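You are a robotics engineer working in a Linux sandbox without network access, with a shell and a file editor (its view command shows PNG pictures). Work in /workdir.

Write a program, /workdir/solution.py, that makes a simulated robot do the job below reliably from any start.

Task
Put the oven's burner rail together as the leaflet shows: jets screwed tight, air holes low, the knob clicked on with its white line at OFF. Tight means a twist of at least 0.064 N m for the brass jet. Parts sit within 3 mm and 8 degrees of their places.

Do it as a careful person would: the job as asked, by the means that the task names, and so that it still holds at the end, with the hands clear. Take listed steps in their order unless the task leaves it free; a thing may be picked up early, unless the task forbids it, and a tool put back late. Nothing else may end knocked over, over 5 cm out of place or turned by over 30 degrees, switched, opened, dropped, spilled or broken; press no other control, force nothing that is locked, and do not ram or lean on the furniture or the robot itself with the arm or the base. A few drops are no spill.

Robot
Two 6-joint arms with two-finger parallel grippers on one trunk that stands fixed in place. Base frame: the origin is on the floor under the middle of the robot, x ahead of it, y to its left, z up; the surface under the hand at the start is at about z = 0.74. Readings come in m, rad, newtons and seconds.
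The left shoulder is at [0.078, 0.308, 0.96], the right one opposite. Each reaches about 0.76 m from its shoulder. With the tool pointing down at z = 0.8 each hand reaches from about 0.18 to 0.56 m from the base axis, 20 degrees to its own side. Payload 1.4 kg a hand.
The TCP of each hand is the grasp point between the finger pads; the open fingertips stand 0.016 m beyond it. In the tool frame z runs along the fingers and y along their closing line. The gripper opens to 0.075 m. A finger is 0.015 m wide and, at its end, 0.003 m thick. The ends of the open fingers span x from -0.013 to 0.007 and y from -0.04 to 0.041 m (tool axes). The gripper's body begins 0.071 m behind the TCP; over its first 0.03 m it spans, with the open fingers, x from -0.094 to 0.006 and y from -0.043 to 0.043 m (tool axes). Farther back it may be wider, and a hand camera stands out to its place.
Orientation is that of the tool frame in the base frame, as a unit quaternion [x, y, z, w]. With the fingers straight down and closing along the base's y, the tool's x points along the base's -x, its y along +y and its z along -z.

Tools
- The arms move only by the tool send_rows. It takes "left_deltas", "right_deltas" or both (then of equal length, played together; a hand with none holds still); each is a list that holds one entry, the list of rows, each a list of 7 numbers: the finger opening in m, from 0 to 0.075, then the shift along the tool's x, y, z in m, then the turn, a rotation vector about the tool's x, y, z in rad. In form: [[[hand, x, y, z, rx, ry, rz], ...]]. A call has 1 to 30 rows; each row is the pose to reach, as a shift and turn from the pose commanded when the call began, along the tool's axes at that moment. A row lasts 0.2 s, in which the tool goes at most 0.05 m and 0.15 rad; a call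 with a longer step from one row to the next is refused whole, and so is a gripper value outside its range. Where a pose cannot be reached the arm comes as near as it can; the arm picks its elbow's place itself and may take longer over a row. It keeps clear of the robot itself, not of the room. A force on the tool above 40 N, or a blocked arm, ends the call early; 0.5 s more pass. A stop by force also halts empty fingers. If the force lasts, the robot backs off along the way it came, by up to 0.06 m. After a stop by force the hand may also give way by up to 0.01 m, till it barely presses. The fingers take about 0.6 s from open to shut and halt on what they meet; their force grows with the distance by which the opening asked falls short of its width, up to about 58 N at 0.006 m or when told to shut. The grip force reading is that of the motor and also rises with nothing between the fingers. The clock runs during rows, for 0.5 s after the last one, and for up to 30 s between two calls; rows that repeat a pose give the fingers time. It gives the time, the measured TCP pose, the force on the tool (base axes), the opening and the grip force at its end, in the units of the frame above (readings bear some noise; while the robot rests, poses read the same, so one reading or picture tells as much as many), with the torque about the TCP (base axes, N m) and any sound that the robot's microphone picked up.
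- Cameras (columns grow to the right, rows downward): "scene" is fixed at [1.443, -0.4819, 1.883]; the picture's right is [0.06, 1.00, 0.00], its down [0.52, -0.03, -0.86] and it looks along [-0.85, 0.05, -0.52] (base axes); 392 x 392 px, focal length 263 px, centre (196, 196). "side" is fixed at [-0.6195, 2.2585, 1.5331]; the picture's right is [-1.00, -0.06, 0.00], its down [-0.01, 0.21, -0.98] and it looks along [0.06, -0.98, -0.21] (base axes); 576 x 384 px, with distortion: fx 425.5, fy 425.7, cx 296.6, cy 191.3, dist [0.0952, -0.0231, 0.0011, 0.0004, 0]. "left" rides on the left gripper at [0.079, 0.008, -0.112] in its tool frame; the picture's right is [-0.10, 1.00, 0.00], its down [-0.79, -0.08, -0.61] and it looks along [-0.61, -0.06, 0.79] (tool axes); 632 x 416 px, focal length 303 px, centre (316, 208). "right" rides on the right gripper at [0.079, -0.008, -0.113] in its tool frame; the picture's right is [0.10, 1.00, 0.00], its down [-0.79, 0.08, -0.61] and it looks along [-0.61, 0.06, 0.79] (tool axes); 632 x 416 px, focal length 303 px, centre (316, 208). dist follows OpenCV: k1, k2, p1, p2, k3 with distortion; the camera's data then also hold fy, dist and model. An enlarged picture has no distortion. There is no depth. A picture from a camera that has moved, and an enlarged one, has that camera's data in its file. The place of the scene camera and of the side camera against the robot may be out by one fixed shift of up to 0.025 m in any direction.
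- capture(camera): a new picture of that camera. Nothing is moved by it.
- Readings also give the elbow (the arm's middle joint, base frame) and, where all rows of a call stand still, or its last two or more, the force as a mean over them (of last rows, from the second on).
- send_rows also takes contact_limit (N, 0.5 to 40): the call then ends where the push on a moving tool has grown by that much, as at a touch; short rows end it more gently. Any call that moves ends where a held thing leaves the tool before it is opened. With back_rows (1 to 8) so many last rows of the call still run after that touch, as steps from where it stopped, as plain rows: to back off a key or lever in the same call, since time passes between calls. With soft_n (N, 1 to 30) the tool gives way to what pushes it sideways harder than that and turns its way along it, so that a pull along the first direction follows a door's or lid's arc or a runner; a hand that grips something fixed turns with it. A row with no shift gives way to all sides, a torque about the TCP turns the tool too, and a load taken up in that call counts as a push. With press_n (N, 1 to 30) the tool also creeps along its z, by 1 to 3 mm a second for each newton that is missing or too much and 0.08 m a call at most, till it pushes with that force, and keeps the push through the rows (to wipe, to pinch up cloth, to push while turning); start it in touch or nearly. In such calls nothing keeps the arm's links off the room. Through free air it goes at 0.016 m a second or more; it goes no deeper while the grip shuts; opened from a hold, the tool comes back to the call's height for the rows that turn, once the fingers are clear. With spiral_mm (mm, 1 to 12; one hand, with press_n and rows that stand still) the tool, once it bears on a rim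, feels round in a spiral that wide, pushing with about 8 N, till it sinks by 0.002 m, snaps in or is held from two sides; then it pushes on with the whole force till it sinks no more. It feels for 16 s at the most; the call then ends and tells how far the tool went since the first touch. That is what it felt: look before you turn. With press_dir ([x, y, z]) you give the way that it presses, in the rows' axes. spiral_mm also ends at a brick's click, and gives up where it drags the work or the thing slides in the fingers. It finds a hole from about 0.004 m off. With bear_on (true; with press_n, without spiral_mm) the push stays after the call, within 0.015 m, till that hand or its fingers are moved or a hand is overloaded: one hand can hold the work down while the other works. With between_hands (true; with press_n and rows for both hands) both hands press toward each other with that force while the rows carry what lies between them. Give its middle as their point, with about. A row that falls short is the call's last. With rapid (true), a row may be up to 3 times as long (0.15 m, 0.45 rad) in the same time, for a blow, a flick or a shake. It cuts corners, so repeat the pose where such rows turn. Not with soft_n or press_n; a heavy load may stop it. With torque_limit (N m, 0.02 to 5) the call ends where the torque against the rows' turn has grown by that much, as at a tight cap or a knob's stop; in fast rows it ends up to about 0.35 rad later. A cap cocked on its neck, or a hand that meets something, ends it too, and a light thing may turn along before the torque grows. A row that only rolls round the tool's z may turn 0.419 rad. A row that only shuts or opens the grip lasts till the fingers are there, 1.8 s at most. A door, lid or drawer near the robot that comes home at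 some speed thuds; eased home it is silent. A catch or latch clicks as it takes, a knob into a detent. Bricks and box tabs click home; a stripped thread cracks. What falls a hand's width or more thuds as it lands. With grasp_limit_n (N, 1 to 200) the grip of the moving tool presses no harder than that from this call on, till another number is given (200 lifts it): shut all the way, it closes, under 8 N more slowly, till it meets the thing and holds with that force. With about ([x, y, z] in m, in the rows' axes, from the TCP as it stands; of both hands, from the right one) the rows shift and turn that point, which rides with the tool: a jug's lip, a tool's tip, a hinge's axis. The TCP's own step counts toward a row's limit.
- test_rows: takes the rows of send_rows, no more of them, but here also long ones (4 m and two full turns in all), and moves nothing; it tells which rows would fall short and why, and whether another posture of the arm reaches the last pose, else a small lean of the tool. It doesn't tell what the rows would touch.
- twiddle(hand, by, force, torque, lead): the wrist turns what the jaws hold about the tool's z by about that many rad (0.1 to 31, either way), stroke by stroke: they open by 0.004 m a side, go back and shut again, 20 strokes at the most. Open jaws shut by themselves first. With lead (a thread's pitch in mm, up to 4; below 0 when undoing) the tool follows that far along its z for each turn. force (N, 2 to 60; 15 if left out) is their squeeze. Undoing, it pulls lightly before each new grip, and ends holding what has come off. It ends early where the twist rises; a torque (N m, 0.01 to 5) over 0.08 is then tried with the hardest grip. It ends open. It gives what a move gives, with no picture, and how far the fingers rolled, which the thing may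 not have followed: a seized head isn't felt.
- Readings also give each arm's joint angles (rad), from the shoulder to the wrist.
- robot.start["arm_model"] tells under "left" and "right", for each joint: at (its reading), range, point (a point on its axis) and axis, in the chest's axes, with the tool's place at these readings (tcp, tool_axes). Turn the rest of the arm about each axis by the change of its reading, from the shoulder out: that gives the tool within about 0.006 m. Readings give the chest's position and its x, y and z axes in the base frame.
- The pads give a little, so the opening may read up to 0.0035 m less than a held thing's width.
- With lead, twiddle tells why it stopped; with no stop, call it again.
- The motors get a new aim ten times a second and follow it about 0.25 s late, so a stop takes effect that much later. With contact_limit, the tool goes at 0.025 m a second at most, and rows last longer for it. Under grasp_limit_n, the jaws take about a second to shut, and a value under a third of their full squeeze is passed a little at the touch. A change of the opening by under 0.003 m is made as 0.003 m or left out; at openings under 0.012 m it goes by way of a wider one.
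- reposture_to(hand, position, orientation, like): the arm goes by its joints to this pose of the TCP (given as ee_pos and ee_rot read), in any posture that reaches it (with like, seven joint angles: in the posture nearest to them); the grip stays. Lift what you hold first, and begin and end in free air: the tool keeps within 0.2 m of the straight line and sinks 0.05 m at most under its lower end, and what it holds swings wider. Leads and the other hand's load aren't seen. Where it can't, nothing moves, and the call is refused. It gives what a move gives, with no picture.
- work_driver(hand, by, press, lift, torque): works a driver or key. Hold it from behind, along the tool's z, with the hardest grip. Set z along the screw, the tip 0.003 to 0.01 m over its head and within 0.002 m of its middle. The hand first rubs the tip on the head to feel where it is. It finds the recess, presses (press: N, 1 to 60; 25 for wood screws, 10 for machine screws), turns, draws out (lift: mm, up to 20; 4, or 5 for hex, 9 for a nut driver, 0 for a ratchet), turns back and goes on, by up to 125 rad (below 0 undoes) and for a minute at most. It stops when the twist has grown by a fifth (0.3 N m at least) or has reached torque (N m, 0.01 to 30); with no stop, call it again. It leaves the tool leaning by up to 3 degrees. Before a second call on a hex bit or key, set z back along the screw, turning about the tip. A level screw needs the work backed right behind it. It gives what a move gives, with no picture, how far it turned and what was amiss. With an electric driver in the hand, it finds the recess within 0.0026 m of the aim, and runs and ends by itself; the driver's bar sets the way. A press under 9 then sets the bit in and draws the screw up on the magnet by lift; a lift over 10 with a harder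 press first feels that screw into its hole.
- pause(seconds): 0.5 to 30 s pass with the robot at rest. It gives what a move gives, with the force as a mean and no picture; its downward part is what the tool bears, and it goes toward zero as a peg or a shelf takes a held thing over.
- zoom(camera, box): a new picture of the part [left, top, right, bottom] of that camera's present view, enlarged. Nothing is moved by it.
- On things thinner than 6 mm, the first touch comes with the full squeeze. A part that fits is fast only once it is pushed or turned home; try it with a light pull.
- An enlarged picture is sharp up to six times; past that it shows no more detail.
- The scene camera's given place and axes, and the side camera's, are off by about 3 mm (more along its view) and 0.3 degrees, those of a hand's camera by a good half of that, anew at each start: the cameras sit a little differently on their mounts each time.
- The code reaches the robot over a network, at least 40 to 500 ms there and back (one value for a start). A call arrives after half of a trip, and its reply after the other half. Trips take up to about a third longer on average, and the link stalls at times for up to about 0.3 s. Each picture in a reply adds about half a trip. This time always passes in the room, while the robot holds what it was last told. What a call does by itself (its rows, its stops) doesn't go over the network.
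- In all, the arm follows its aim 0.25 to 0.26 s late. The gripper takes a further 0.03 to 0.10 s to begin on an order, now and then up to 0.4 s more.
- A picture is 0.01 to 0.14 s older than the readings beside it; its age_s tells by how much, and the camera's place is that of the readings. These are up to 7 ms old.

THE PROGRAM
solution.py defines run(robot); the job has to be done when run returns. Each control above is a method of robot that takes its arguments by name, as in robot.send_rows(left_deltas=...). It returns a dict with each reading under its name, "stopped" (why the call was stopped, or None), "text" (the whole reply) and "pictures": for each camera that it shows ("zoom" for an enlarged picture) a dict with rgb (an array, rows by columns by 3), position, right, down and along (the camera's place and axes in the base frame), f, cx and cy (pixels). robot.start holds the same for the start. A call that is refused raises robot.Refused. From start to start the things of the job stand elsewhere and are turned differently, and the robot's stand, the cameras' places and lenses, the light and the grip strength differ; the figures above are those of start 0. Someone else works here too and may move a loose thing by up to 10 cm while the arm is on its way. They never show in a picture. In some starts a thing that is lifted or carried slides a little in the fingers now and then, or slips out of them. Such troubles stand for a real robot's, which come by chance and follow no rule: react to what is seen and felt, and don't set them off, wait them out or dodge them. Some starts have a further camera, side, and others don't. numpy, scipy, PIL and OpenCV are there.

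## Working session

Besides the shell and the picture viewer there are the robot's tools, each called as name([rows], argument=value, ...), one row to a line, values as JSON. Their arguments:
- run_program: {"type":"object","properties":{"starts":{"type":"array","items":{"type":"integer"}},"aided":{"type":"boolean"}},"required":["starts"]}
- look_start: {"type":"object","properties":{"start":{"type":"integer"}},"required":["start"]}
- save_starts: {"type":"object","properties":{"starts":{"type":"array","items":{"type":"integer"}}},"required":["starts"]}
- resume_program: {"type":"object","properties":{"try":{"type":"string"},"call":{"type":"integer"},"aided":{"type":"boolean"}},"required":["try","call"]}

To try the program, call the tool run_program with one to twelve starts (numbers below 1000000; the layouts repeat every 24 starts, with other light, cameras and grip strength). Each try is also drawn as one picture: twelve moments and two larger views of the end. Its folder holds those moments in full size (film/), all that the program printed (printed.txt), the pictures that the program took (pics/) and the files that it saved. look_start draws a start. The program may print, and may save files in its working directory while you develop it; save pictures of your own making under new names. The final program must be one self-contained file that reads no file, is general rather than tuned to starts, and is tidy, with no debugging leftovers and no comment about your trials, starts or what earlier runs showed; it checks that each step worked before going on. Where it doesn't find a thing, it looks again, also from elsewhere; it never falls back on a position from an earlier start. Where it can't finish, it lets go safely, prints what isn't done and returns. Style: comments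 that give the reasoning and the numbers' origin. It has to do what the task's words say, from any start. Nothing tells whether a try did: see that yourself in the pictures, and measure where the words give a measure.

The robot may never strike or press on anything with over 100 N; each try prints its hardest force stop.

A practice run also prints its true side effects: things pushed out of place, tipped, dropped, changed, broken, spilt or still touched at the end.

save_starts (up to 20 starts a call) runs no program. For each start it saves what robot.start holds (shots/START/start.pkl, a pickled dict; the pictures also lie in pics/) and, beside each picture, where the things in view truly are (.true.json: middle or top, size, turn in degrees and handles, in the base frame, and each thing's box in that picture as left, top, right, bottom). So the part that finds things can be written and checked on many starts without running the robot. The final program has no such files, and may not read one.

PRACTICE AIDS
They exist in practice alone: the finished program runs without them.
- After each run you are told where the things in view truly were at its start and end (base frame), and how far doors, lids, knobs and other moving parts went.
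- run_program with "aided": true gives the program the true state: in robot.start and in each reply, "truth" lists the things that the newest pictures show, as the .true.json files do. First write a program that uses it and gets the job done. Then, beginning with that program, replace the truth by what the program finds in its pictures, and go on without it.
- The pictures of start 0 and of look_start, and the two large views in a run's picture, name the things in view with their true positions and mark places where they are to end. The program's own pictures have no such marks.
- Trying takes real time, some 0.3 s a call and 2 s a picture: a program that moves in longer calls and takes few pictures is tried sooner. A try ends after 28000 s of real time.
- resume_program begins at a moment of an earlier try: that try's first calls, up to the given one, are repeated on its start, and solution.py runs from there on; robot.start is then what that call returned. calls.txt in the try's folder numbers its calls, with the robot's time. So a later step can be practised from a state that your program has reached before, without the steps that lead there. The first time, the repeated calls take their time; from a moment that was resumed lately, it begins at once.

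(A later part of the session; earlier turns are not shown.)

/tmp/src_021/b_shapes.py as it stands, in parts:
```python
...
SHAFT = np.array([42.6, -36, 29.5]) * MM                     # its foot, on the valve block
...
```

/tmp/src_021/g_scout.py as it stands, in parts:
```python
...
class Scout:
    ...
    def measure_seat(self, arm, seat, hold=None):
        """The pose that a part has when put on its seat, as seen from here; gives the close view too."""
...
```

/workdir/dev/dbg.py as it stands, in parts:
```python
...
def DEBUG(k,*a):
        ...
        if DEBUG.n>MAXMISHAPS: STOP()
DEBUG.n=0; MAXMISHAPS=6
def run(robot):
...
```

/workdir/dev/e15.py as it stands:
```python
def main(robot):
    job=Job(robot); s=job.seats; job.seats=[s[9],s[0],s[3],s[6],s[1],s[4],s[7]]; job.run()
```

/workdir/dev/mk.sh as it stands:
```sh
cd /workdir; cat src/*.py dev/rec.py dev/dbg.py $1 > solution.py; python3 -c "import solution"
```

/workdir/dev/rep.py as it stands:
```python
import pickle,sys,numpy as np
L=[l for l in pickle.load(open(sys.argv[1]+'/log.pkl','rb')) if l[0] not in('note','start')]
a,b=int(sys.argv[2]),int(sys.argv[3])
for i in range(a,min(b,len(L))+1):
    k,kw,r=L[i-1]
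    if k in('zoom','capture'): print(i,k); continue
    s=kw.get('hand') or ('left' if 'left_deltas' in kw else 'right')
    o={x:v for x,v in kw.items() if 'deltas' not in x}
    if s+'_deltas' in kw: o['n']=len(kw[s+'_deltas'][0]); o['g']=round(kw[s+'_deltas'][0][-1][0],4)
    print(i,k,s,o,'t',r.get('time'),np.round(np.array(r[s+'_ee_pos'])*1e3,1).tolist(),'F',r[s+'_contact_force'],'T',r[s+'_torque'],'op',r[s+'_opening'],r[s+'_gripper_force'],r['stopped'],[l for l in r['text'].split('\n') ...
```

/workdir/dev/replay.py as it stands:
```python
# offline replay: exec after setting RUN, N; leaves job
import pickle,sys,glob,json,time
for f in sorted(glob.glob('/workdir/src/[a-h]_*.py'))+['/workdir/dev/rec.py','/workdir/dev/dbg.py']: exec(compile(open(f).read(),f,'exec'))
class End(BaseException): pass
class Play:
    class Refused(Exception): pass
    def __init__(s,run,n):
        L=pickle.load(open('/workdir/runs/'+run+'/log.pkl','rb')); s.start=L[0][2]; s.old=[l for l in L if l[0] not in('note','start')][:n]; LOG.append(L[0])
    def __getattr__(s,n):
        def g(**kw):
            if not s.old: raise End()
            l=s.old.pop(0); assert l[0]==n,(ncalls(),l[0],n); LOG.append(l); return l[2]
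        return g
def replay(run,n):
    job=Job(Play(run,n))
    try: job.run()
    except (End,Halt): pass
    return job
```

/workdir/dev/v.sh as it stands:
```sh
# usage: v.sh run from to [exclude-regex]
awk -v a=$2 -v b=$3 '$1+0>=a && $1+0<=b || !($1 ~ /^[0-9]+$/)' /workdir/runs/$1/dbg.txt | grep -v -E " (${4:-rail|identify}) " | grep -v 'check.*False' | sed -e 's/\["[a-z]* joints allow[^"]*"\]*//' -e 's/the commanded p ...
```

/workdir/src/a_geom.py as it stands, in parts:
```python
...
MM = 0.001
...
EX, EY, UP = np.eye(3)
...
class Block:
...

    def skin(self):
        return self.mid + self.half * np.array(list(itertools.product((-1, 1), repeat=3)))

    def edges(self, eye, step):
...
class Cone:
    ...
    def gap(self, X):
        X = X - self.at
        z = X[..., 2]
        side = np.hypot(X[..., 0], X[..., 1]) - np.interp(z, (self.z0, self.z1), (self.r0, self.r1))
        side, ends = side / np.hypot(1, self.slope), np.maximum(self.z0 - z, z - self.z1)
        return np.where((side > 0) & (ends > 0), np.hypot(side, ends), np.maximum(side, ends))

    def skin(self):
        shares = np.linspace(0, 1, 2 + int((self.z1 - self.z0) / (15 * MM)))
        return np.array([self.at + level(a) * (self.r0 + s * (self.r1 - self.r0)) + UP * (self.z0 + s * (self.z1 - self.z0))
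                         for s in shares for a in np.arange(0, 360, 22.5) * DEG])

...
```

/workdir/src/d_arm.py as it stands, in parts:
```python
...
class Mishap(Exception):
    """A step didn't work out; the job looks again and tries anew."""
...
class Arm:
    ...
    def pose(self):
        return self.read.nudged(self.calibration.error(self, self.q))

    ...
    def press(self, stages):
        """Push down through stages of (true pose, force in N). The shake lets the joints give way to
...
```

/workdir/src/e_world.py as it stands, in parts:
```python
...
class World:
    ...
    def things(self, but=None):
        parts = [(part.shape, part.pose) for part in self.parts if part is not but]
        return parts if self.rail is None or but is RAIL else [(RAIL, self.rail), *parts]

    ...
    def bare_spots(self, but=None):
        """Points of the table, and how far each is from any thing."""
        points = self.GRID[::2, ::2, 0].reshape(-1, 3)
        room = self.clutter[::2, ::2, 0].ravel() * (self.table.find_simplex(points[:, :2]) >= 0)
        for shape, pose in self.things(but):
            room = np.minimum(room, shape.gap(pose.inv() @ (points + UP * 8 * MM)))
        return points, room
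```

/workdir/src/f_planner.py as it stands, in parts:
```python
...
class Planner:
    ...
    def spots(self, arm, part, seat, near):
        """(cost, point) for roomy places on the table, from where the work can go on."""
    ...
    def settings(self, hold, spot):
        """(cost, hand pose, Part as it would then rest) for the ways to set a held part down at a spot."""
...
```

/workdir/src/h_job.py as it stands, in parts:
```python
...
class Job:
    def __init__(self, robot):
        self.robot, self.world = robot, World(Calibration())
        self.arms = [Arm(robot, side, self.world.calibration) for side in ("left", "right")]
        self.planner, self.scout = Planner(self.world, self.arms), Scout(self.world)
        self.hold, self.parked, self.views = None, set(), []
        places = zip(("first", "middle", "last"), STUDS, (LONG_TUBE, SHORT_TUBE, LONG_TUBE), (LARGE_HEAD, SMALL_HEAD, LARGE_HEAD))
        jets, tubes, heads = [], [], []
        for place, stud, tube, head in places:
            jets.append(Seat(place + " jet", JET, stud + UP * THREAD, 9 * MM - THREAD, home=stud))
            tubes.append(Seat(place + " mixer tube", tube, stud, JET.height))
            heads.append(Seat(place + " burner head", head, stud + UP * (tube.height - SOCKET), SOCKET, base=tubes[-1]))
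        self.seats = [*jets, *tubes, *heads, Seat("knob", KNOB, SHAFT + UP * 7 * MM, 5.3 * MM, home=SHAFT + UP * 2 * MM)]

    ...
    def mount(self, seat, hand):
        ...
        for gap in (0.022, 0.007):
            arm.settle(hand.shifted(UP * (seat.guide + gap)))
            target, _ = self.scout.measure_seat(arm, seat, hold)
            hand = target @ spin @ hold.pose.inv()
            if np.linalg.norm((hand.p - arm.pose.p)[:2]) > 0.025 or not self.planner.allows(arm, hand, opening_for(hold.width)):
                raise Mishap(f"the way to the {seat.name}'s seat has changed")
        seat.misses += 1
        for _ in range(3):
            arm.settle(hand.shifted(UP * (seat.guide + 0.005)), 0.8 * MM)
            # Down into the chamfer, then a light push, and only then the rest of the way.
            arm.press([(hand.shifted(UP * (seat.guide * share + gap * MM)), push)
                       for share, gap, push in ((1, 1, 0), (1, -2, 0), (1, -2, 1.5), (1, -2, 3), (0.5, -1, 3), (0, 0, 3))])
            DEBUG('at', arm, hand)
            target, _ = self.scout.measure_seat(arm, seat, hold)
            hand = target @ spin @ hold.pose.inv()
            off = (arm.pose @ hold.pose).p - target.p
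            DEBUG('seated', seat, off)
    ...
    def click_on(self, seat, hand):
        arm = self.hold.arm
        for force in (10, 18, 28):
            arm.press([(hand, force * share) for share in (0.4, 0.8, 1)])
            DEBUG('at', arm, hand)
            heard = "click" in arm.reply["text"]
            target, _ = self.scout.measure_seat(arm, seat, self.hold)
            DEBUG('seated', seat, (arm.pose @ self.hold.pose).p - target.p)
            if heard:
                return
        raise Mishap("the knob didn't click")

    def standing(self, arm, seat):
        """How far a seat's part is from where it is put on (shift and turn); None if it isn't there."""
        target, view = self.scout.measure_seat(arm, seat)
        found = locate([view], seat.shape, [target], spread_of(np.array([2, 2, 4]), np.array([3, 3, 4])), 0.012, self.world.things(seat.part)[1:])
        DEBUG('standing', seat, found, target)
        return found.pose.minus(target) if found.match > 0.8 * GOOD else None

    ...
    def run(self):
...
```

```bash
cd /workdir; for s in 55 50 65; do echo "== $s"; W=120 sh dev/v.sh 028_start$s 28 195 'rail|identify|vote|check|hold' | awk '{print} /snap/{exit}' | grep -v ' at ' | head -32; done; echo; W=120 sh dev/v.sh 028_start59 58 195 'rail|identify|vote|check|hold|settle|at|seated'
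```

```text
== 55
28 48s plan left gakn [387.8,100.3,769.3] az-2 t20 w12
32 67s settle [-1.7,0.9,-0.8] w-0.19 op30
34 72s settle [-0.9,0.5,-0.3] w0.44 op30
35 74s grip 11.0 38.9
38 84s settle [-0.7,1.1,-1.3] w-0.37 op11
41 91s settle [-0.6,0.7,-1.3] w0.05 op11
44 98s settle [1.5,0.7,3.1] w-0.47 op11
45 102s settle [1.7,-0.5,3.2] w-0.55 op11
46 107s settle [-2.2,0.5,-3.8] w0.27 op11
47 111s settle [0.0,0.1,0.1] w0.12 op11
50 118s seated knob [-0.4,0.3,-1.9]
53 124s seated knob [-0.5,0.1,-1.2]
56 132s seated knob [0.2,0.1,-1.7]
== 50
29 48s plan left gakn [331.4,167.8,769.6] az26 t20 w32
33 67s settle [-1.0,0.0,-0.4] w0.30 op50
35 72s settle [0.0,-0.0,-0.1] w0.16 op50
36 74s grip 31.0 34.5
40 89s settle [1.2,0.7,2.0] w-0.42 op31
43 95s settle [0.8,0.4,1.1] w-0.30 op31
46 102s settle [0.2,0.7,-1.7] w0.41 op31
49 108s seated knob [-0.3,-0.0,-3.1]
52 114s seated knob [-0.3,0.1,-4.8]
== 65
28 44s plan left gakn [491.5,151.8,769.6] az-92 t20 w12
32 61s settle [-1.4,1.8,-0.4] w-0.01 op30
34 66s settle [1.3,-0.5,0.3] w0.03 op30
35 68s grip 11.0 40.3
38 78s settle [-1.6,1.1,-0.8] w-0.49 op11
41 84s settle [-2.7,-0.4,-1.4] w-0.07 op11
44 90s settle [1.8,-1.9,0.7] w0.21 op11
45 95s settle [2.1,-0.6,1.7] w0.40 op11
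46 99s settle [-1.4,-0.1,-2.0] w0.21 op11
47 103s settle [2.7,-0.4,4.6] w-0.54 op11
50 110s seated knob [0.6,-0.1,1.7]
53 116s seated knob [0.5,-0.1,-3.6]

58 111s mishap the knob didn't click
79 157s mishap the knob didn't click
101 207s mishap the knob didn't click
102 210s mishap no place to set the gas knob down
103 211s mishap no place to set the gas knob down
104 212s mishap no place to set the gas knob down
105 214s mishap no place to set the gas knob down
```

```bash
cd /workdir; cat > /tmp/a.py <<'E'
exec(open('/workdir/dev/replay.py').read())
job=Job(Play('028_start59',102)); s=job.seats; job.seats=[s[9]]
try: job.run()
except (End,Halt): pass
W,P,hold=job.world,job.planner,job.hold
pts,room=W.bare_spots(hold.part); print((room>.042).sum(),(room>.03).sum(),(room>0).sum())
for c,s in P.spots(hold.arm,hold.part,job.seats[0],hold.arm.pose.p): print(c,s*1e3,len(P.settings(hold,s)))
h=(W.clutter<0).sum(2); im=cv2.applyColorMap(np.clip(h*7,0,255).astype(np.uint8),cv2.COLORMAP_JET); im[h==0]=(200,200,200)
im=cv2.resize(im,None,fx=6,fy=6,interpolation=cv2.INTER_NEAREST)
px=lambda X: tuple(((X[1::-1]-W.CORNER[1::-1])*600+3).astype(int))
for s,p in W.things():
    for X in p@s.skin: cv2.circle(im,px(X),0,(0,0,0),1)
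for X,r in zip(pts,room):
    if r>0: cv2.circle(im,px(X),2,(0,160,0) if r>.042 else (0,200,255),-1)
cv2.imwrite('/tmp/m1.png',im[::-1,::-1])
E
timeout 550 python3 /tmp/a.py
```

```text
5 26 186
3.1816655091037234 [360. 340. 740.] 0
```

View /tmp/m1.png

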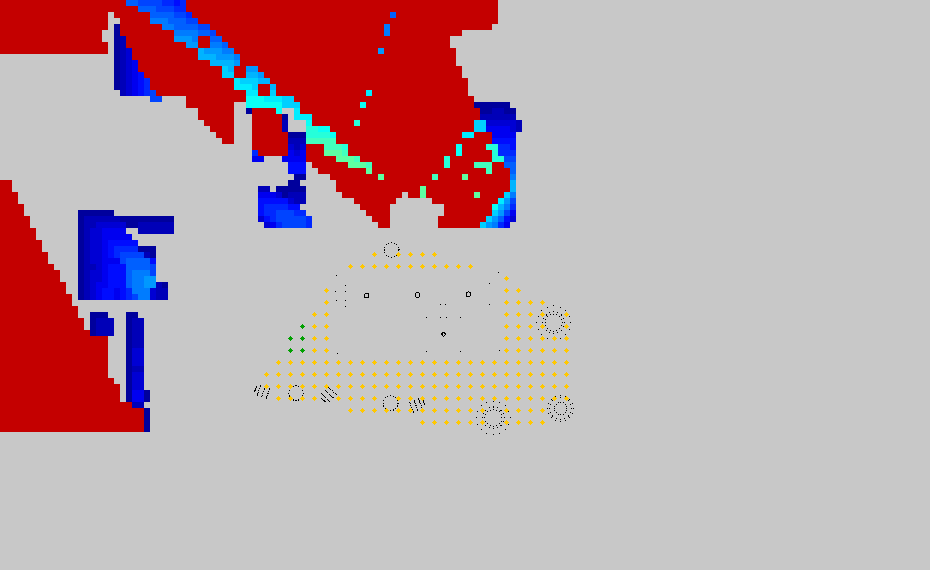

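```bash
cd /workdir; cat > dev/ed.py <<'E'
def sub(f,a,b,n=1):
    f='/workdir/'+f; s=open(f).read(); assert s.count(a)>=1,(f,a); open(f,'w').write(s.replace(a,b) if n==0 else s.replace(a,b,n))
def between(f,a,b,new):
    f='/workdir/'+f; s=open(f).read(); i=s.index(a); j=s.index(b,i); open(f,'w').write(s[:i]+new+s[j:])
A,B,C,D,E,F,G,H=['src/'+x+'.py' for x in 'a_geom b_shapes c_view d_arm e_world f_planner g_scout h_job'.split()]
E
python3 - <<'E'
exec(open('/workdir/dev/ed.py').read())
between(A,"        z = X[..., 2]\n        side =","\n    def skin(self):\n        shares",'''        r, z, height = np.hypot(X[..., 0], X[..., 1]) - self.r0, X[..., 2] - self.z0, self.z1 - self.z0
        side = (r - self.slope * np.clip(z, 0, height)) / np.hypot(1, self.slope)
        nearest = np.clip((z + self.slope * r) / (1 + self.slope ** 2), 0, height)   # on the mantle
        return np.where(side > 0, np.hypot(r - self.slope * nearest, z - nearest), np.maximum(side, np.maximum(-z, z - height)))
''')
between(H,"        for force in (10, 18, 28):","    def standing",'''        for force in (15, 23, 30, 34):
            arm.press([(hand, force * share) for share in (0.4, 0.8, 1)])
            DEBUG('at', arm, hand)
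            if "snap" in arm.reply["text"]:
                return
            target, _ = self.scout.measure_seat(arm, seat, self.hold)
            DEBUG('seated', seat, (arm.pose @ self.hold.pose).p - target.p)
        raise Mishap("the knob didn't click")

''')
sub(H,"home=SHAFT + UP * 2 * MM","home=SHAFT + UP * 0.6 * MM")
sub(H,"(seat.guide + 0.005)), 0.8 * MM)","(seat.guide + 0.005)), 1.2 * MM)")
sub('dev/dbg.py',"MAXMISHAPS=6","MAXMISHAPS=3")
E
sh dev/mk.sh dev/e15.py
```

```text
(no output)
```

run_program(starts=[55,62,50,59,65,57], aided=true)

```text
start 55: the program ran to its end; ended at 634 s after 219 calls; force stops 0; side effects: ob tube0 is still touched; picture: runs/029_start55/film.png
truly, at the start (base frame, m): burner rail middle [0.625, 0.267, 0.763], turned -91.0 degrees; long mixer tube middle [0.501, 0.278, 0.777], turned 152.0 degrees; large burner head middle [0.594, -0.018, 0.753], turned 87.0 degrees; short mixer tube middle [0.396, 0.47, 0.765], turned -46.0 degrees; small burner head middle [0.407, -0.011, 0.753], turned 119.0 degrees; long mixer tube middle [0.399, 0.24, 0.777], turned 11.0 degrees; large burner head middle [0.474, 0.097, 0.753], turned 18.0 degrees; brass jet middle [0.49, 0.497, 0.749], turned -119.0 degrees; brass jet middle [0.444, 0.401, 0.749], turned -122.0 degrees; brass jet middle [0.503, 0.18, 0.749], turned -59.0 degrees; gas knob middle [0.385, 0.099, 0.753], turned -92.0 degrees
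truly, at the end (base frame, m): burner rail middle [0.625, 0.267, 0.763], turned -91.0 degrees; long mixer tube middle [0.636, 0.356, 0.853], turned 123.0 degrees; large burner head middle [0.594, -0.018, 0.753], turned 87.0 degrees; short mixer tube middle [0.396, 0.47, 0.765], turned -46.0 degrees; small burner head middle [0.407, -0.011, 0.753], turned 119.0 degrees; long mixer tube middle [0.399, 0.24, 0.777], turned 11.0 degrees; large burner head middle [0.474, 0.097, 0.753], turned 18.0 degrees; brass jet middle [0.656, 0.351, 0.789], turned 79.0 degrees; leaflet middle [0.812, 0.198, 0.873], turned -92.0 degrees; coal grate middle [0.661, 0.655, 0.751], turned -90.0 degrees; grill bar middle [0.465, 0.655, 0.75], turned -90.0 degrees; grill bar middle [0.465, 0.705, 0.75], turned -90.0 degrees; leaflet middle [1.031, 0.49, 0.873], turned 90.0 degrees
halt at 219
mishaps 4 wall 836

start 62: the program ran to its end; ended at 195 s after 92 calls; force stops 0; side effects: ob jet2 is still touched; picture: runs/029_start62/film.png
truly, at the start (base frame, m): burner rail middle [0.45, 0.215, 0.763], turned -91.0 degrees; long mixer tube middle [0.397, 0.456, 0.777], turned -22.0 degrees; large burner head middle [0.279, -0.063, 0.753], turned -166.0 degrees; short mixer tube middle [0.34, 0.141, 0.765], turned -93.0 degrees; small burner head middle [0.317, -0.156, 0.753], turned 19.0 degrees; long mixer tube middle [0.225, 0.279, 0.777], turned -70.0 degrees; large burner head middle [0.484, -0.061, 0.753], turned 62.0 degrees; brass jet middle [0.347, 0.393, 0.749], turned -2.0 degrees; brass jet middle [0.302, 0.242, 0.749], turned -7.0 degrees; brass jet middle [0.349, 0.226, 0.749], turned -136.0 degrees; gas knob middle [0.247, 0.137, 0.753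], turned -61.0 degrees; leaflet middle [0.651, 0.2, 0.873], turned -88.0 degrees; grill bar middle [0.315, 0.605, 0.75], turned -90.0 degrees
truly, at the end (base frame, m): burner rail middle [0.45, 0.215, 0.763], turned -91.0 degrees; long mixer tube middle [0.397, 0.456, 0.777], turned -22.0 degrees; large burner head middle [0.279, -0.063, 0.753], turned -166.0 degrees; short mixer tube middle [0.34, 0.141, 0.765], turned -93.0 degrees; small burner head middle [0.317, -0.156, 0.753], turned 19.0 degrees; long mixer tube middle [0.225, 0.279, 0.777], turned -70.0 degrees; large burner head middle [0.484, -0.061, 0.753], turned 62.0 degrees; brass jet middle [0.347, 0.393, 0.749], turned -2.0 degrees; brass jet middle [0.302, 0.242, 0.749], turned -7.0 degrees; brass jet middle [0.263, 0.112, 0.849], turned 157.0 degrees; gas knob middle [0.413, 0.173, 0.783], turned -92.0 degrees; grill bar middle [0.315, 0.605, 0.75], turned -90.0 degrees; grill bar middle [0.315, 0.655, 0.75], turned -90.0 degrees; grill bar middle [0.315, 0.705, 0.75], turned -90.0 degrees; grease cup middle [0.3, 0.8, 0.758], turned -90.0 degrees; coal grate middle [0.511, 0.605, 0.751], turned -90.0 degrees
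halt at 92
mishaps 4 wall 317

start 50: the program ran to its end; ended at 827 s after 281 calls; force stops 0; side effects: none; picture: runs/029_start50/film.png
truly, at the start (base frame, m): burner rail middle [0.517, 0.227, 0.763], turned 94.0 degrees; long mixer tube middle [0.299, 0.429, 0.777], turned 148.0 degrees; large burner head middle [0.29, 0.089, 0.753], turned 145.0 degrees; short mixer tube middle [0.28, 0.488, 0.765], turned 53.0 degrees; small burner head middle [0.482, 0.006, 0.753], turned 94.0 degrees; long mixer tube middle [0.396, 0.255, 0.777], turned -140.0 degrees; large burner head middle [0.358, -0.028, 0.753], turned -64.0 degrees; brass jet middle [0.357, 0.393, 0.749], turned 46.0 degrees; brass jet middle [0.292, 0.342, 0.749], turned -95.0 degrees; brass jet middle [0.291, 0.287, 0.749], turned 46.0 degrees; gas knob middle [0.342, 0.173, 0.753], turned -155.0 degrees; grill bar middle [0.365, 0.655, 0.75], turned -90.0 degrees
truly, at the end (base frame, m): burner rail middle [0.517, 0.227, 0.763], turned 94.0 degrees; long mixer tube middle [0.299, 0.429, 0.777], turned 148.0 degrees; large burner head middle [0.29, 0.089, 0.753], turned 145.0 degrees; short mixer tube middle [0.28, 0.488, 0.765], turned 53.0 degrees; small burner head middle [0.482, 0.006, 0.753], turned 94.0 degrees; long mixer tube middle [0.492, 0.141, 0.815], turned -152.0 degrees; large burner head middle [0.492, 0.142, 0.854], turned -31.0 degrees; brass jet middle [0.319, 0.389, 0.749], turned -15.0 degrees; brass jet middle [0.548, 0.233, 0.759], turned -129.0 degrees; gas knob middle [0.55, 0.273, 0.783], turned 93.0 degrees; leaflet middle [0.709, 0.2, 0.873], turned -91.0 degrees; coal grate middle [0.561, 0.655, 0.751], turned -90.0 degrees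; grill bar middle [0.365, 0.655, 0.75], turned -90.0 degrees
halt at 281
mishaps 4 wall 1152

start 59: the program ran to its end; ended at 641 s after 277 calls; force stops 0; side effects: none; picture: runs/029_start59/film.png
truly, at the start (base frame, m): burner rail middle [0.429, 0.154, 0.763], turned -88.0 degrees; long mixer tube middle [0.29, 0.354, 0.777], turned 4.0 degrees; large burner head middle [0.258, 0.023, 0.753], turned 173.0 degrees; short mixer tube middle [0.279, 0.194, 0.765], turned -139.0 degrees; small burner head middle [0.275, -0.088, 0.753], turned -24.0 degrees; long mixer tube middle [0.535, 0.191, 0.777], turned -39.0 degrees; large burner head middle [0.416, -0.074, 0.753], turned -104.0 degrees; brass jet middle [0.292, 0.411, 0.749], turned 71.0 degrees; brass jet middle [0.285, 0.301, 0.749], turned 137.0 degrees; brass jet middle [0.278, 0.146, 0.749], turned -69.0 degrees; gas knob middle [0.308, 0.094, 0.753], turned -80.0 degrees; leaflet middle [0.667, 0.202, 0.873], turned -90.0 degrees; grill bar middle [0.315, 0.605, 0.75], turned -90.0 degrees
truly, at the end (base frame, m): burner rail middle [0.429, 0.154, 0.763], turned -88.0 degrees; long mixer tube middle [0.29, 0.354, 0.777], turned 4.0 degrees; large burner head middle [0.258, 0.023, 0.753], turned 173.0 degrees; short mixer tube middle [0.279, 0.194, 0.765], turned -139.0 degrees; small burner head middle [0.275, -0.088, 0.753], turned -24.0 degrees; long mixer tube middle [0.535, 0.191, 0.777], turned -39.0 degrees; large burner head middle [0.416, -0.074, 0.753], turned -104.0 degrees; brass jet middle [0.457, 0.239, 0.789], turned 62.0 degrees; brass jet middle [0.285, 0.301, 0.749], turned 137.0 degrees; gas knob middle [0.395, 0.11, 0.783], turned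 -89.0 degrees; leaflet middle [0.667, 0.202, 0.873], turned -90.0 degrees; coal grate middle [0.511, 0.605, 0.751], turned -90.0 degrees; grill bar middle [0.315, 0.605, 0.75], turned -90.0 degrees; grill bar middle [0.315, 0.655, 0.75], turned -90.0 degrees
halt at 277
mishaps 4 wall 909

start 65: the program ran to its end; ended at 281 s after 128 calls; force stops 0; side effects: none; picture: runs/029_start65/film.png
truly, at the start (base frame, m): burner rail middle [0.609, 0.179, 0.763], turned -98.0 degrees; long mixer tube middle [0.683, 0.426, 0.777], turned 93.0 degrees; large burner head middle [0.453, -0.046, 0.753], turned -54.0 degrees; short mixer tube middle [0.558, 0.396, 0.765], turned -96.0 degrees; small burner head middle [0.377, 0.09, 0.753], turned 155.0 degrees; long mixer tube middle [0.443, 0.506, 0.777], turned 94.0 degrees; large burner head middle [0.598, -0.075, 0.753], turned 38.0 degrees; brass jet middle [0.415, 0.216, 0.749], turned -130.0 degrees; brass jet middle [0.472, 0.229, 0.749], turned 9.0 degrees; brass jet middle [0.489, 0.024, 0.751], turned -120.0 degrees; gas knob middle [0.49, 0.142, 0.753], turned 174.0 degrees; grill bar middle [0.465, 0.605, 0.75], turned -90.0 degrees; grill bar middle [0.465, 0.655, 0.75], turned -90.0 degrees; grill bar middle [0.465, 0.705, 0.75], turned -90.0 degrees
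truly, at the end (base frame, m): burner rail middle [0.609, 0.179, 0.763], turned -98.0 degrees; long mixer tube middle [0.683, 0.426, 0.777], turned 93.0 degrees; large burner head middle [0.453, -0.046, 0.753], turned -54.0 degrees; short mixer tube middle [0.558, 0.396, 0.765], turned -96.0 degrees; small burner head middle [0.377, 0.09, 0.753], turned 155.0 degrees; long mixer tube middle [0.443, 0.506, 0.777], turned 94.0 degrees; large burner head middle [0.598, -0.075, 0.753], turned 38.0 degrees; brass jet middle [0.65, 0.259, 0.793], turned -83.0 degrees; gas knob middle [0.568, 0.141, 0.783], turned -98.0 degrees; leaflet middle [0.821, 0.222, 0.873], turned -90.0 degrees; coal grate middle [0.661, 0.605, 0.751], turned -90.0 degrees; grill bar middle [0.465, 0.605, 0.75], turned -90.0 degrees; leaflet middle [1.031, 0.44, 0.873], turned 90.0 degrees; grill bar middle [0.465, 0.655, 0.75], turned -90.0 degrees
halt at 128
mishaps 4 wall 381

start 57: the program ran to its end; ended at 1199 s after 535 calls; force stops 0; side effects: none; picture: runs/029_start57/film.png
truly, at the start (base frame, m): burner rail middle [0.465, 0.111, 0.763], turned -67.0 degrees; long mixer tube middle [0.424, 0.383, 0.777], turned -174.0 degrees; large burner head middle [0.296, -0.139, 0.753], turned 109.0 degrees; short mixer tube middle [0.318, 0.283, 0.765], turned 14.0 degrees; small burner head middle [0.34, -0.237, 0.753], turned 52.0 degrees; long mixer tube middle [0.543, 0.336, 0.777], turned -19.0 degrees; large burner head middle [0.433, -0.23, 0.753], turned -16.0 degrees; brass jet middle [0.297, 0.21, 0.749], turned 66.0 degrees; brass jet middle [0.297, -0.018, 0.749], turned -121.0 degrees; brass jet middle [0.314, 0.121, 0.749], turned 124.0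 degrees; gas knob middle [0.367, -0.091, 0.753], turned 6.0 degrees; grill bar middle [0.365, 0.505, 0.75], turned -90.0 degrees; grill bar middle [0.365, 0.555, 0.75], turned -90.0 degrees; grill bar middle [0.365, 0.605, 0.75], turned -90.0 degrees; grease cup middle [0.35, 0.7, 0.758], turned -90.0 degrees; coal grate middle [0.561, 0.505, 0.751], turned -90.0 degrees
truly, at the end (base frame, m): burner rail middle [0.465, 0.111, 0.763], turned -67.0 degrees; long mixer tube middle [0.461, 0.2, 0.815], turned 160.0 degrees; large burner head middle [0.46, 0.2, 0.854], turned 161.0 degrees; short mixer tube middle [0.318, 0.283, 0.765], turned 14.0 degrees; small burner head middle [0.34, -0.237, 0.753], turned 52.0 degrees; long mixer tube middle [0.543, 0.336, 0.777], turned -19.0 degrees; large burner head middle [0.433, -0.23, 0.753], turned -16.0 degrees; brass jet middle [0.493, 0.122, 0.789], turned -40.0 degrees; gas knob middle [0.449, 0.058, 0.783], turned 113.0 degrees; leaflet middle [0.717, -0.01, 0.873], turned -91.0 degrees; coal grate middle [0.561, 0.505, 0.751], turned -90.0 degrees; grill bar middle [0.365, 0.505, 0.75], turned -90.0 degrees
halt at 535
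mishaps 4 wall 1647
```

```bash
cd /workdir; for s in 55 62 50 59 65 57; do echo "== $s"; grep -E ' (mishap|replan|standing|seated|base) ' runs/029_start$s/dbg.txt | cut -c1-135; done; grep gakn runs/029_start57/dbg.txt | cut -c1-150 | head -12
```

```text
== 55
48 110s seated knob [-0.7,0.2,-0.6]
51 117s seated knob [-0.6,0.1,-4.9]
56 127s standing knob 0.93 [-0.4,0.2,-6.0] [0.1,-0.0,0.1] true[589.0,225.0,783.0] y-91 t0
88 250s seated first jet [-0.3,0.2,0.3]
92 256s standing first jet 0.79 [0.0,0.3,0.1] [-0.1,-0.9,-0.0] true[656.0,351.0,793.0] y77 t0
166 485s standing first jet 0.75 [0.1,-0.1,-3.7] [1.2,-0.8,0.0] true[656.0,351.0,789.0] y79 t0
187 549s mishap the rail doesn't show
209 613s mishap the rail doesn't show
214 623s mishap the rail doesn't show
219 633s mishap the rail doesn't show
== 62
44 52s replan 0.0
65 108s seated knob [0.4,0.5,-0.4]
68 115s seated knob [-0.1,0.2,-3.7]
73 124s standing knob 0.86 [-0.1,-0.3,-6.2] [-0.2,-0.3,0.5] true[413.0,173.0,783.0] y-92 t0
83 179s mishap the arm fell short
86 184s mishap the arm fell short
89 190s mishap the arm fell short
92 195s mishap the arm fell short
== 50
50 110s seated knob [-0.3,-0.0,-3.8]
53 116s seated knob [-0.3,-0.0,-4.4]
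58 126s standing knob 0.91 [0.2,-0.1,-6.4] [0.7,0.0,0.3] true[550.0,273.0,783.0] y93 t0
60 155s mishap the arm fell short
95 271s seated first jet [0.1,0.4,0.4]
99 275s standing first jet 0.78 [0.2,0.1,0.5] [-0.6,-0.5,0.0] true[493.0,141.0,793.0] y-163 t0
150 455s standing first jet 0.78 [0.1,-0.0,-3.4] [0.1,-0.4,0.0] true[492.0,141.0,789.0] y143 t0
169 508s seated first mixer tube [-0.7,0.8,0.7]
173 512s standing first mixer tube 0.77 [-0.8,0.7,1.2] [-0.1,-0.2,0.0] true[492.0,141.0,815.0] y-152 t0
184 540s base 0.67 [-0.2,0.4,0.2] [-0.0,0.1,-0.0]
187 546s base 0.71 [0.4,0.4,0.2] [-0.1,-0.2,-0.0]
194 572s base 0.58 [0.2,0.3,0.2] [0.0,-0.2,0.0]
194 572s seated first burner head [-2.2,1.2,-1.1]
198 576s base 0.61 [0.2,0.3,0.2] [-0.2,-0.1,-0.0]
198 576s standing first burner head 0.74 [-0.5,0.3,-1.1] [-0.1,0.1,-0.0] true[492.0,142.0,854.0] y-31 t0
207 612s mishap the fingers didn't close on the brass jet as planned
213 635s replan 0.0
248 745s seated middle jet [-0.5,-0.4,1.3]
252 749s standing middle jet 0.74 [0.3,0.1,0.3] [0.5,-0.2,-0.0] true[487.0,226.0,793.0] y-70 t0
267 792s mishap the fingers missed the middle jet
281 827s mishap the fingers missed the middle jet
== 59
47 89s seated knob [5.6,1.9,9.7]
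53 107s seated knob [5.6,3.0,11.9]
60 128s seated knob [0.2,0.3,-3.4]
63 134s seated knob [0.2,0.4,-1.1]
68 143s standing knob 0.88 [-0.2,-0.0,-6.0] [-0.3,-0.9,0.0] true[394.0,110.0,783.0] y-88 t0
96 247s mishap the way to the first jet's seat has changed
104 266s mishap the way to the first jet's seat has changed
131 333s seated first jet [0.4,-0.3,-0.8]
135 337s standing first jet 0.78 [-0.1,0.1,-0.1] [-0.5,-0.3,-0.0] true[456.0,239.0,793.0] y121 t0
203 528s standing first jet 0.73 [-0.0,-0.7,-2.6] [0.8,-0.3,-0.0] true[457.0,239.0,789.0] y62 t0
203 528s mishap the first jet isn't down and tight
277 641s standing first jet 0.74 [-0.0,-0.7,-2.4] [0.7,-0.3,-0.0] true[457.0,239.0,789.0] y62 t0
277 641s mishap the first jet isn't down and tight
== 65
50 111s seated knob [-0.1,0.3,-0.4]
53 117s seated knob [0.6,-0.0,-1.2]
58 127s standing knob 0.89 [0.1,0.1,-6.5] [0.2,-0.1,-0.1] true[568.0,141.0,783.0] y-98 t0
80 191s seated first jet [0.3,-0.1,3.7]
85 204s seated first jet [0.2,-0.1,2.6]
89 209s standing first jet 0.74 [-0.2,0.2,-0.1] [-0.6,-1.1,-0.0] true[650.0,259.0,793.0] y-83 t0
98 225s mishap the rail doesn't show
108 244s mishap the rail doesn't show
118 262s mishap the rail doesn't show
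128 280s mishap the rail doesn't show
== 57
56 99s seated knob [0.4,0.3,-0.8]
59 106s seated knob [0.4,0.2,-0.3]
64 115s standing knob 0.80 [-0.1,-0.1,-6.3] [-0.3,0.0,0.5] true[449.0,58.0,783.0] y113 t0
101 252s seated first jet [-0.2,-0.0,0.5]
105 256s standing first jet 0.73 [0.1,-0.3,0.3] [-0.3,-0.7,-0.0] true[460.0,201.0,793.0] y23 t0
154 419s standing first jet 0.75 [-0.3,-0.3,-2.7] [0.2,-0.6,0.0] true[460.0,201.0,789.0] y-80 t0
173 467s seated first mixer tube [0.3,-0.3,2.5]
177 471s standing first mixer tube 0.79 [-0.1,-0.1,1.5] [-0.0,-0.5,-0.0] true[461.0,200.0,815.0] y160 t0
188 500s base 0.71 [0.3,-0.0,0.5] [0.1,0.0,0.0]
191 505s base 0.67 [0.3,-0.2,0.3] [0.1,-0.1,-0.0]
195 517s base 0.75 [0.1,-0.1,0.3] [0.1,-0.2,-0.0]
195 517s seated first burner head [0.7,-0.4,-1.5]
199 521s base 0.71 [0.2,-0.1,0.2] [0.2,-0.1,0.0]
199 521s standing first burner head 0.74 [-0.6,0.0,-1.1] [0.0,-0.1,0.0] true[460.0,200.0,854.0] y161 t0
235 649s seated middle jet [2.0,1.0,6.0]
240 662s seated middle jet [-0.4,0.2,1.0]
244 666s standing middle jet 0.74 [-0.4,0.1,1.0] [-0.1,-0.5,0.0] true[493.0,122.0,793.0] y66 t0
312 854s standing middle jet 0.78 [-0.3,-0.1,-3.0] [0.3,-0.5,0.0] true[493.0,122.0,789.0] y-41 t0
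312 854s mishap the middle jet isn't down and tight
387 970s standing middle jet 0.76 [-0.3,-0.1,-3.0] [0.2,-0.6,0.0] true[493.0,122.0,789.0] y-39 t0
387 970s mishap the middle jet isn't down and tight
461 1082s standing middle jet 0.77 [-0.3,-0.1,-2.9] [0.4,-0.5,0.0] true[493.0,122.0,789.0] y-41 t0
461 1082s mishap the middle jet isn't down and tight
535 1198s standing middle jet 0.76 [-0.3,-0.1,-3.0] [0.2,-0.5,-0.0] true[493.0,122.0,789.0] y-40 t0
535 1198s mishap the middle jet isn't down and tight
16 21s identify gakn 0.84 n53 [353.8,-92.1,755.2] el90  true[367.0,-91.0,753.0] y6 t0
31 41s check gakn 0.63 n39 [359.2,-90.9,753.7] el90 (False,) true[367.0,-91.0,753.0] y6 t0
37 46s plan right gakn [355.5,-92.6,769.0] az24 t28 w32
39 52s check gakn 0.65 n50 [356.9,-92.3,754.2] el90 (False,) true[367.0,-91.0,753.0] y6 t0
41 58s check gakn 0.76 n141 [356.2,-90.7,754.5] el90 (True,) true[367.0,-91.0,753.0] y6 t0
```

```bash
cd /workdir; W=150 sh dev/v.sh 029_start57 295 330 'rail|identify|vote|check|hold|stroke0' | cut -c1-140 | sed -e 's/ \[[-0-9.,]*\] \[[-0-9.,]*\] F/ F/'; grep ' strokes ' runs/029_start5[79]/dbg.txt runs/029_start50/dbg.txt| cut -c1-150 | uniq -f3; echo; W=170 sh dev/v.sh 029_start50 252 275 'identify|vote|check|hold'; python3 dev/rep.py runs/029_start62 80 83 | cut -c1-700;  python3 dev/rep.py runs/029_start50 59 60 | cut -c1-700
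```

```text
298 837s stroke1 F[-11.7,4.2,0.3] T[0.03,-0.03,0.14] op16.6 (False,) 
303 844s stroke1 F[0.6,1.3,0.6] T[-0.03,-0.05,-0.03] op17.0 (True,) 
307 849s stroke1 F[-11.9,2.7,-0.4] T[0.02,0.04,0.13] op16.6 (False,) 
312 854s standing middle jet 0.78 [-0.3,-0.1,-3.0] [0.3,-0.5,0.0] true[493.0,122.0,789.0] y-41 t0
312 854s mishap the middle jet isn't down and tight
313 856s strokes left [484.8,119.6,803.0] az26 t-0 .. [482.9,118.2,803.0] az-128 t-0
323 876s errors [[0.8,-0.9,0.6],[1.2,0.7,0.6],[-0.3,0.9,-0.4]]
324 882s settle [1.0,-0.7,2.4] w-0.27 op36
327 886s stroke1 F[-0.9,0.5,0.5] T[0.02,-0.05,-0.02] op16.6 (True,) 
330 892s settle [0.7,0.7,0.1] w0.38 op36
runs/029_start57/dbg.txt:105 256s strokes left [451.4,200.4,803.0] az63 t-0 .. [450.8,198.1,803.0] az-91 t-0
runs/029_start57/dbg.txt:244 666s strokes left [484.6,119.9,803.0] az26 t-0 .. [482.8,118.4,803.0] az-128 t-0
runs/029_start57/dbg.txt:313 856s strokes left [484.8,119.6,803.0] az26 t-0 .. [482.9,118.2,803.0] az-128 t-0
runs/029_start57/dbg.txt:388 973s strokes left [484.9,119.4,803.0] az26 t-0 .. [483.1,117.9,803.0] az-128 t-0
runs/029_start57/dbg.txt:462 1085s strokes left [485.0,119.3,803.0] az26 t-0 .. [483.2,117.8,803.0] az-128 t-0
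runs/029_start59/dbg.txt:135 337s strokes left [455.3,232.9,803.0] az102 t-0 .. [456.3,230.8,803.0] az-52 t-0
runs/029_start59/dbg.txt:204 531s strokes left [455.9,232.5,803.0] az102 t-0 .. [456.9,230.4,803.0] az-52 t-0
runs/029_start50/dbg.txt:99 275s strokes left [483.7,139.2,803.0] az21 t-0 .. [481.8,137.9,803.0] az-133 t-0
runs/029_start50/dbg.txt:252 749s strokes left [477.1,224.9,803.0] az102 t-0 .. [478.5,223.3,803.0] az-17 t-0
runs/029_start50/dbg.txt:269 795s strokes left [477.1,225.0,803.0] az102 t-0 .. [478.5,223.4,803.0] az-17 t-0

252 749s rail 0.84 n333
252 749s standing middle jet 0.74 [0.3,0.1,0.3] [0.5,-0.2,-0.0] true[487.0,226.0,793.0] y-70 t0
252 749s strokes left [477.1,224.9,803.0] az102 t-0 .. [478.5,223.3,803.0] az-17 t-0
255 756s rail 0.90 n344
258 764s rail 0.83 n321
261 771s rail 0.89 n404
261 771s errors [[-0.2,-0.6,-0.9],[-0.5,-0.1,-0.8],[0.6,0.9,-1.9]]
262 778s settle [1.1,-0.7,-0.8] w0.65 op36
263 779s stroke0 [0.3,-0.8,-0.9] [0.2,0.2,0.1] F[-1.9,1.3,-0.9] T[0.0,-0.04,0.01] op16.8  
264 784s stroke1 [3.0,0.9,4.5] [-0.1,-0.8,0.8] F[1.5,-0.4,0.9] T[0.03,-0.01,0.07] op16.8 (False,) 
267 792s stroke0 [0.8,-0.8,-1.4] [0.1,-0.0,-0.3] F[6.4,-0.7,0.1] T[0.1,0.08,0.02] op7.0  
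267 792s mishap the fingers missed the middle jet
269 795s strokes left [477.1,225.0,803.0] az102 t-0 .. [478.5,223.4,803.0] az-17 t-0
273 804s rail 0.89 n338
80 send_rows right {'grasp_limit_n': 40, 'n': 1, 'g': 0.0} t 170.5 [331.2, 241.5, 780.1] F [-1.0, -3.5, 0.3] T [0.05, -0.04, 0.01] op 0.0167 38.3 None ["right joints allow a turn about the tool's z of: [1.745, -2.443]"]
81 send_rows right {'n': 3, 'g': 0.0} t 171.7 [331.6, 240.3, 802.9] F [-0.5, -0.1, -2.7] T [0.03, -0.02, -0.01] op 0.0167 38.1 None ["right joints allow a turn about the tool's z of: [1.745, -2.443]"]
82 send_rows right {'n': 30, 'g': 0.0} t 178.1 [254.9, 150.2, 807.4] F [-0.5, -2.5, 1.7] T [0.09, 0.08, -0.08] op 0.0167 38.6 None ["right hand out of reach, approached as far as the arm can: row 19 (row 19: the arm would meet the robot's body; short by 0.004 m and 0.052 rad)", "right joints allow a turn about the tool's z of: [1.047, 0.0]"]
83 reposture_to right {'hand': 'right', 'position': [0.2549, 0.1502, 0.8074], 'like': [1.33, 0.974, 0.0, 1.15, 0.819, 1.963, -0.471], 'orientation': [0.7529826815974827, -0.6209857174927446, 0.13599687210791186, -0.16999609013488984]} t 178.9 [255.9, 150.1, 808.7] F [0.1, -1.4, -1.0] T [0.03, -0.03, 0.0] op 0.0167 38.3 None []
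59 send_rows left {'n': 30, 'g': 0.036} t 154.3 [462.4, 342.6, 918.9] F [9.5, 0.9, -0.1] T [-0.04, -0.14, -0.05] op 0.0354 0.0 None ['left hand out of reach, approached as far as the arm can: row 18 (row 18: joint 4 at its end (1 is at the shoulder); short by 0.006 m and 0.07 rad)', "left joints allow a turn about the tool's z of: [1.222, -0.175]"]
60 reposture_to left {'hand': 'left', 'position': [0.4624, 0.3426, 0.9189], 'like': [-0.126, 0.806, 0.0, 0.948, 1.506, 1.326, -0.845], 'orientation': [0.34198050766657867, 0.9299469945319244, -0.13499230565786002, 0.004999715024365186]} t 155.3 [461.7, 341.7, 917.5] F [-3.2, -1.0, -0.6] T [0.05, -0.02, 0.0] op 0.0354 0.0 None []
```

```bash
cd /workdir; for s in 57 59 55 50; do echo "== $s"; grep -E 'stroke1|standing .*jet' runs/029_start$s/dbg.txt | sed -E -e 's/.* stroke1 \[([-0-9.]*),([-0-9.]*),([-0-9.]*)\] \[[-0-9.]*,[-0-9.]*,([-0-9.]*)\] F.*T\[.*,([-0-9.]*)\] op([0-9.]*) \((.).*/\7\4:\5(z\3)/' -e 's/.*standing.*/|/' | tr '\n' ' ' | cut -c1-1000; echo; done; python3 dev/rep.py runs/029_start57 303 307 | cut -c1-330
```

```text
== 57
| F0.4:0.08(z-2.0) F0.9:0.04(z-3.8) F0.8:0.08(z-1.9) F0.7:0.08(z-0.2) F0.7:0.1(z-1.5) F0.7:0.07(z-1.4) F0.4:0.09(z-0.9) T23.0:-0.03(z-1.6) F135.1:0.3(z-1.2) | | F0.7:0.04(z-1.4) F0.9:0.04(z-3.6) F0.9:0.08(z-1.7) F0.9:0.04(z0.1) F0.8:0.08(z-1.8) F0.7:0.07(z-0.4) F0.9:0.07(z-0.9) T9.3:0.03(z-1.6) F134.2:0.13(z-1.6) T152.0:0.0(z-2.1) F133.7:0.14(z-2.6) T151.8:-0.03(z-1.3) F134.0:0.13(z-2.5) | T152.3:-0.02(z1.0) F133.9:0.14(z-1.3) T151.9:-0.03(z-3.4) F134.1:0.15(z-2.5) T151.6:0.01(z-1.2) F134.1:0.19(z-4.1) T151.8:0.02(z-1.7) F134.0:0.12(z-1.7) T150.9:0.09(z-2.6) F134.1:0.14(z-2.0) T151.8:0.04(z-1.6) F134.1:0.2(z-2.0) T151.8:0.03(z-1.2) | T149.5:-0.05(z-3.3) F134.1:0.16(z-4.5) T151.1:0.07(z-2.5) F134.2:0.18(z-2.3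) T151.7:-0.02(z-1.6) F133.8:0.15(z-1.7) T151.5:0.05(z-0.0) F134.0:0.17(z-1.6) T151.6:0.03(z-0.3) F134.0:0.15(z-1.1) T151.5:0.0(z-0.5) F134.1:0.15(z-2.1) T152.4:-0.02(z1.2) | T152.4:-0.02(z0.2) F134.0:0.11(z-5.2) T151.9:-0.03(z-2.8) F134.3:0.17(z-2.5) T151.4:0.02(z-1.1) F134.0:0.13(

== 59
| F0.4:0.05(z2.4) F0.9:0.03(z-1.7) F0.3:0.07(z-1.0) F0.2:0.11(z0.1) F1.0:0.09(z0.3) F0.5:0.09(z-0.6) F0.6:0.09(z-0.1) T65.6:0.06(z0.3) F134.3:0.19(z-0.3) T151.6:-0.02(z-0.7) F134.1:0.16(z0.1) T151.9:0.03(z0.6) F133.9:0.13(z-0.5) | T151.3:0.0(z-0.0) F134.3:0.18(z-1.6) T151.9:-0.03(z-1.7) F134.0:0.13(z1.1) T151.6:0.0(z-0.8) F134.3:0.09(z-0.0) T152.1:0.02(z0.1) F134.3:0.2(z0.3) T151.7:0.0(z0.5) F134.2:0.16(z0.9) T152.0:0.0(z0.7) F134.2:0.18(z0.5) T151.9:0.05(z0.6) | 

== 55
| F0.4:0.11(z0.3) F0.8:0.12(z-3.8) F0.4:0.09(z-3.7) F0.4:0.1(z-2.6) F0.3:0.13(z-0.2) F0.3:0.11(z-0.5) F0.6:0.09(z-0.4) F0.6:0.08(z-0.2) F0.4:0.09(z-0.5) F0.7:0.11(z-1.0) F0.6:0.13(z-0.4) F0.7:0.1(z-1.8) T5.1:-0.02(z-1.7) F65.1:0.35(z0.8) | 

== 50
| F0.7:0.06(z-1.5) F1.1:0.05(z-2.1) F0.7:0.11(z-1.2) F1.1:0.03(z-0.8) F0.8:0.12(z-0.5) F0.6:0.09(z-0.6) F0.7:0.12(z-1.0) T77.7:0.06(z-2.5) F136.0:0.43(z-0.7) | | F0.8:0.07(z4.5) 

303 reposture_to left {'hand': 'left', 'position': [0.4943, 0.119, 0.8025], 'like': [0.349, 1.042, 0.0, 0.962, 1.101, 1.606, 0.674], 'orientation': [-0.16207684263943486, 0.9864676965585356, 0.006002846023682772, 0.024011384094731088]} t 843.5 [493.9, 118.8, 802.4] F [0.6, 1.3, 0.6] T [-0.03, -0.05, -0.03] op 0.017 35.8 None []
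304 send_rows left {'n': 1, 'g': 0.036} t 844.6 [493.8, 118.6, 802.4] F [-1.0, -0.1, 1.2] T [-0.04, 0.01, 0.01] op 0.0358 0.1 None ["left joints allow a turn about the tool's z of: [2.793, -1.396]"]
305 send_rows left {'n': 2, 'g': 0.036} t 845.7 [492.9, 122.2, 802.5] F [9.5, -3.8, -1.1] T [0.0, 0.05, -0.05] op 0.0358 0.1 None ["left joints allow a turn about the tool's z of: [2.793, -1.222]"]
306 send_rows left {'grasp_limit_n': 38, 'n': 1, 'g': 0.0} t 847.2 [494.3, 120.1, 802.4] F [10.3, -3.2, 0.6] T [-0.11, 0.1, -0.05] op 0.0166 33.9 None ["left joints allow a turn about the tool's z of: [2.793, -1.222]"]
307 send_rows left {'n': 5, 'g': 0.0} t 848.9 [492.1, 117.9, 801.4] F [-11.9, 2.7, -0.4] T [0.02, 0.04, 0.13] op 0.0166 33.1 None ["left joints allow a turn about the tool's z of: [2.443, -1.745]"]
```

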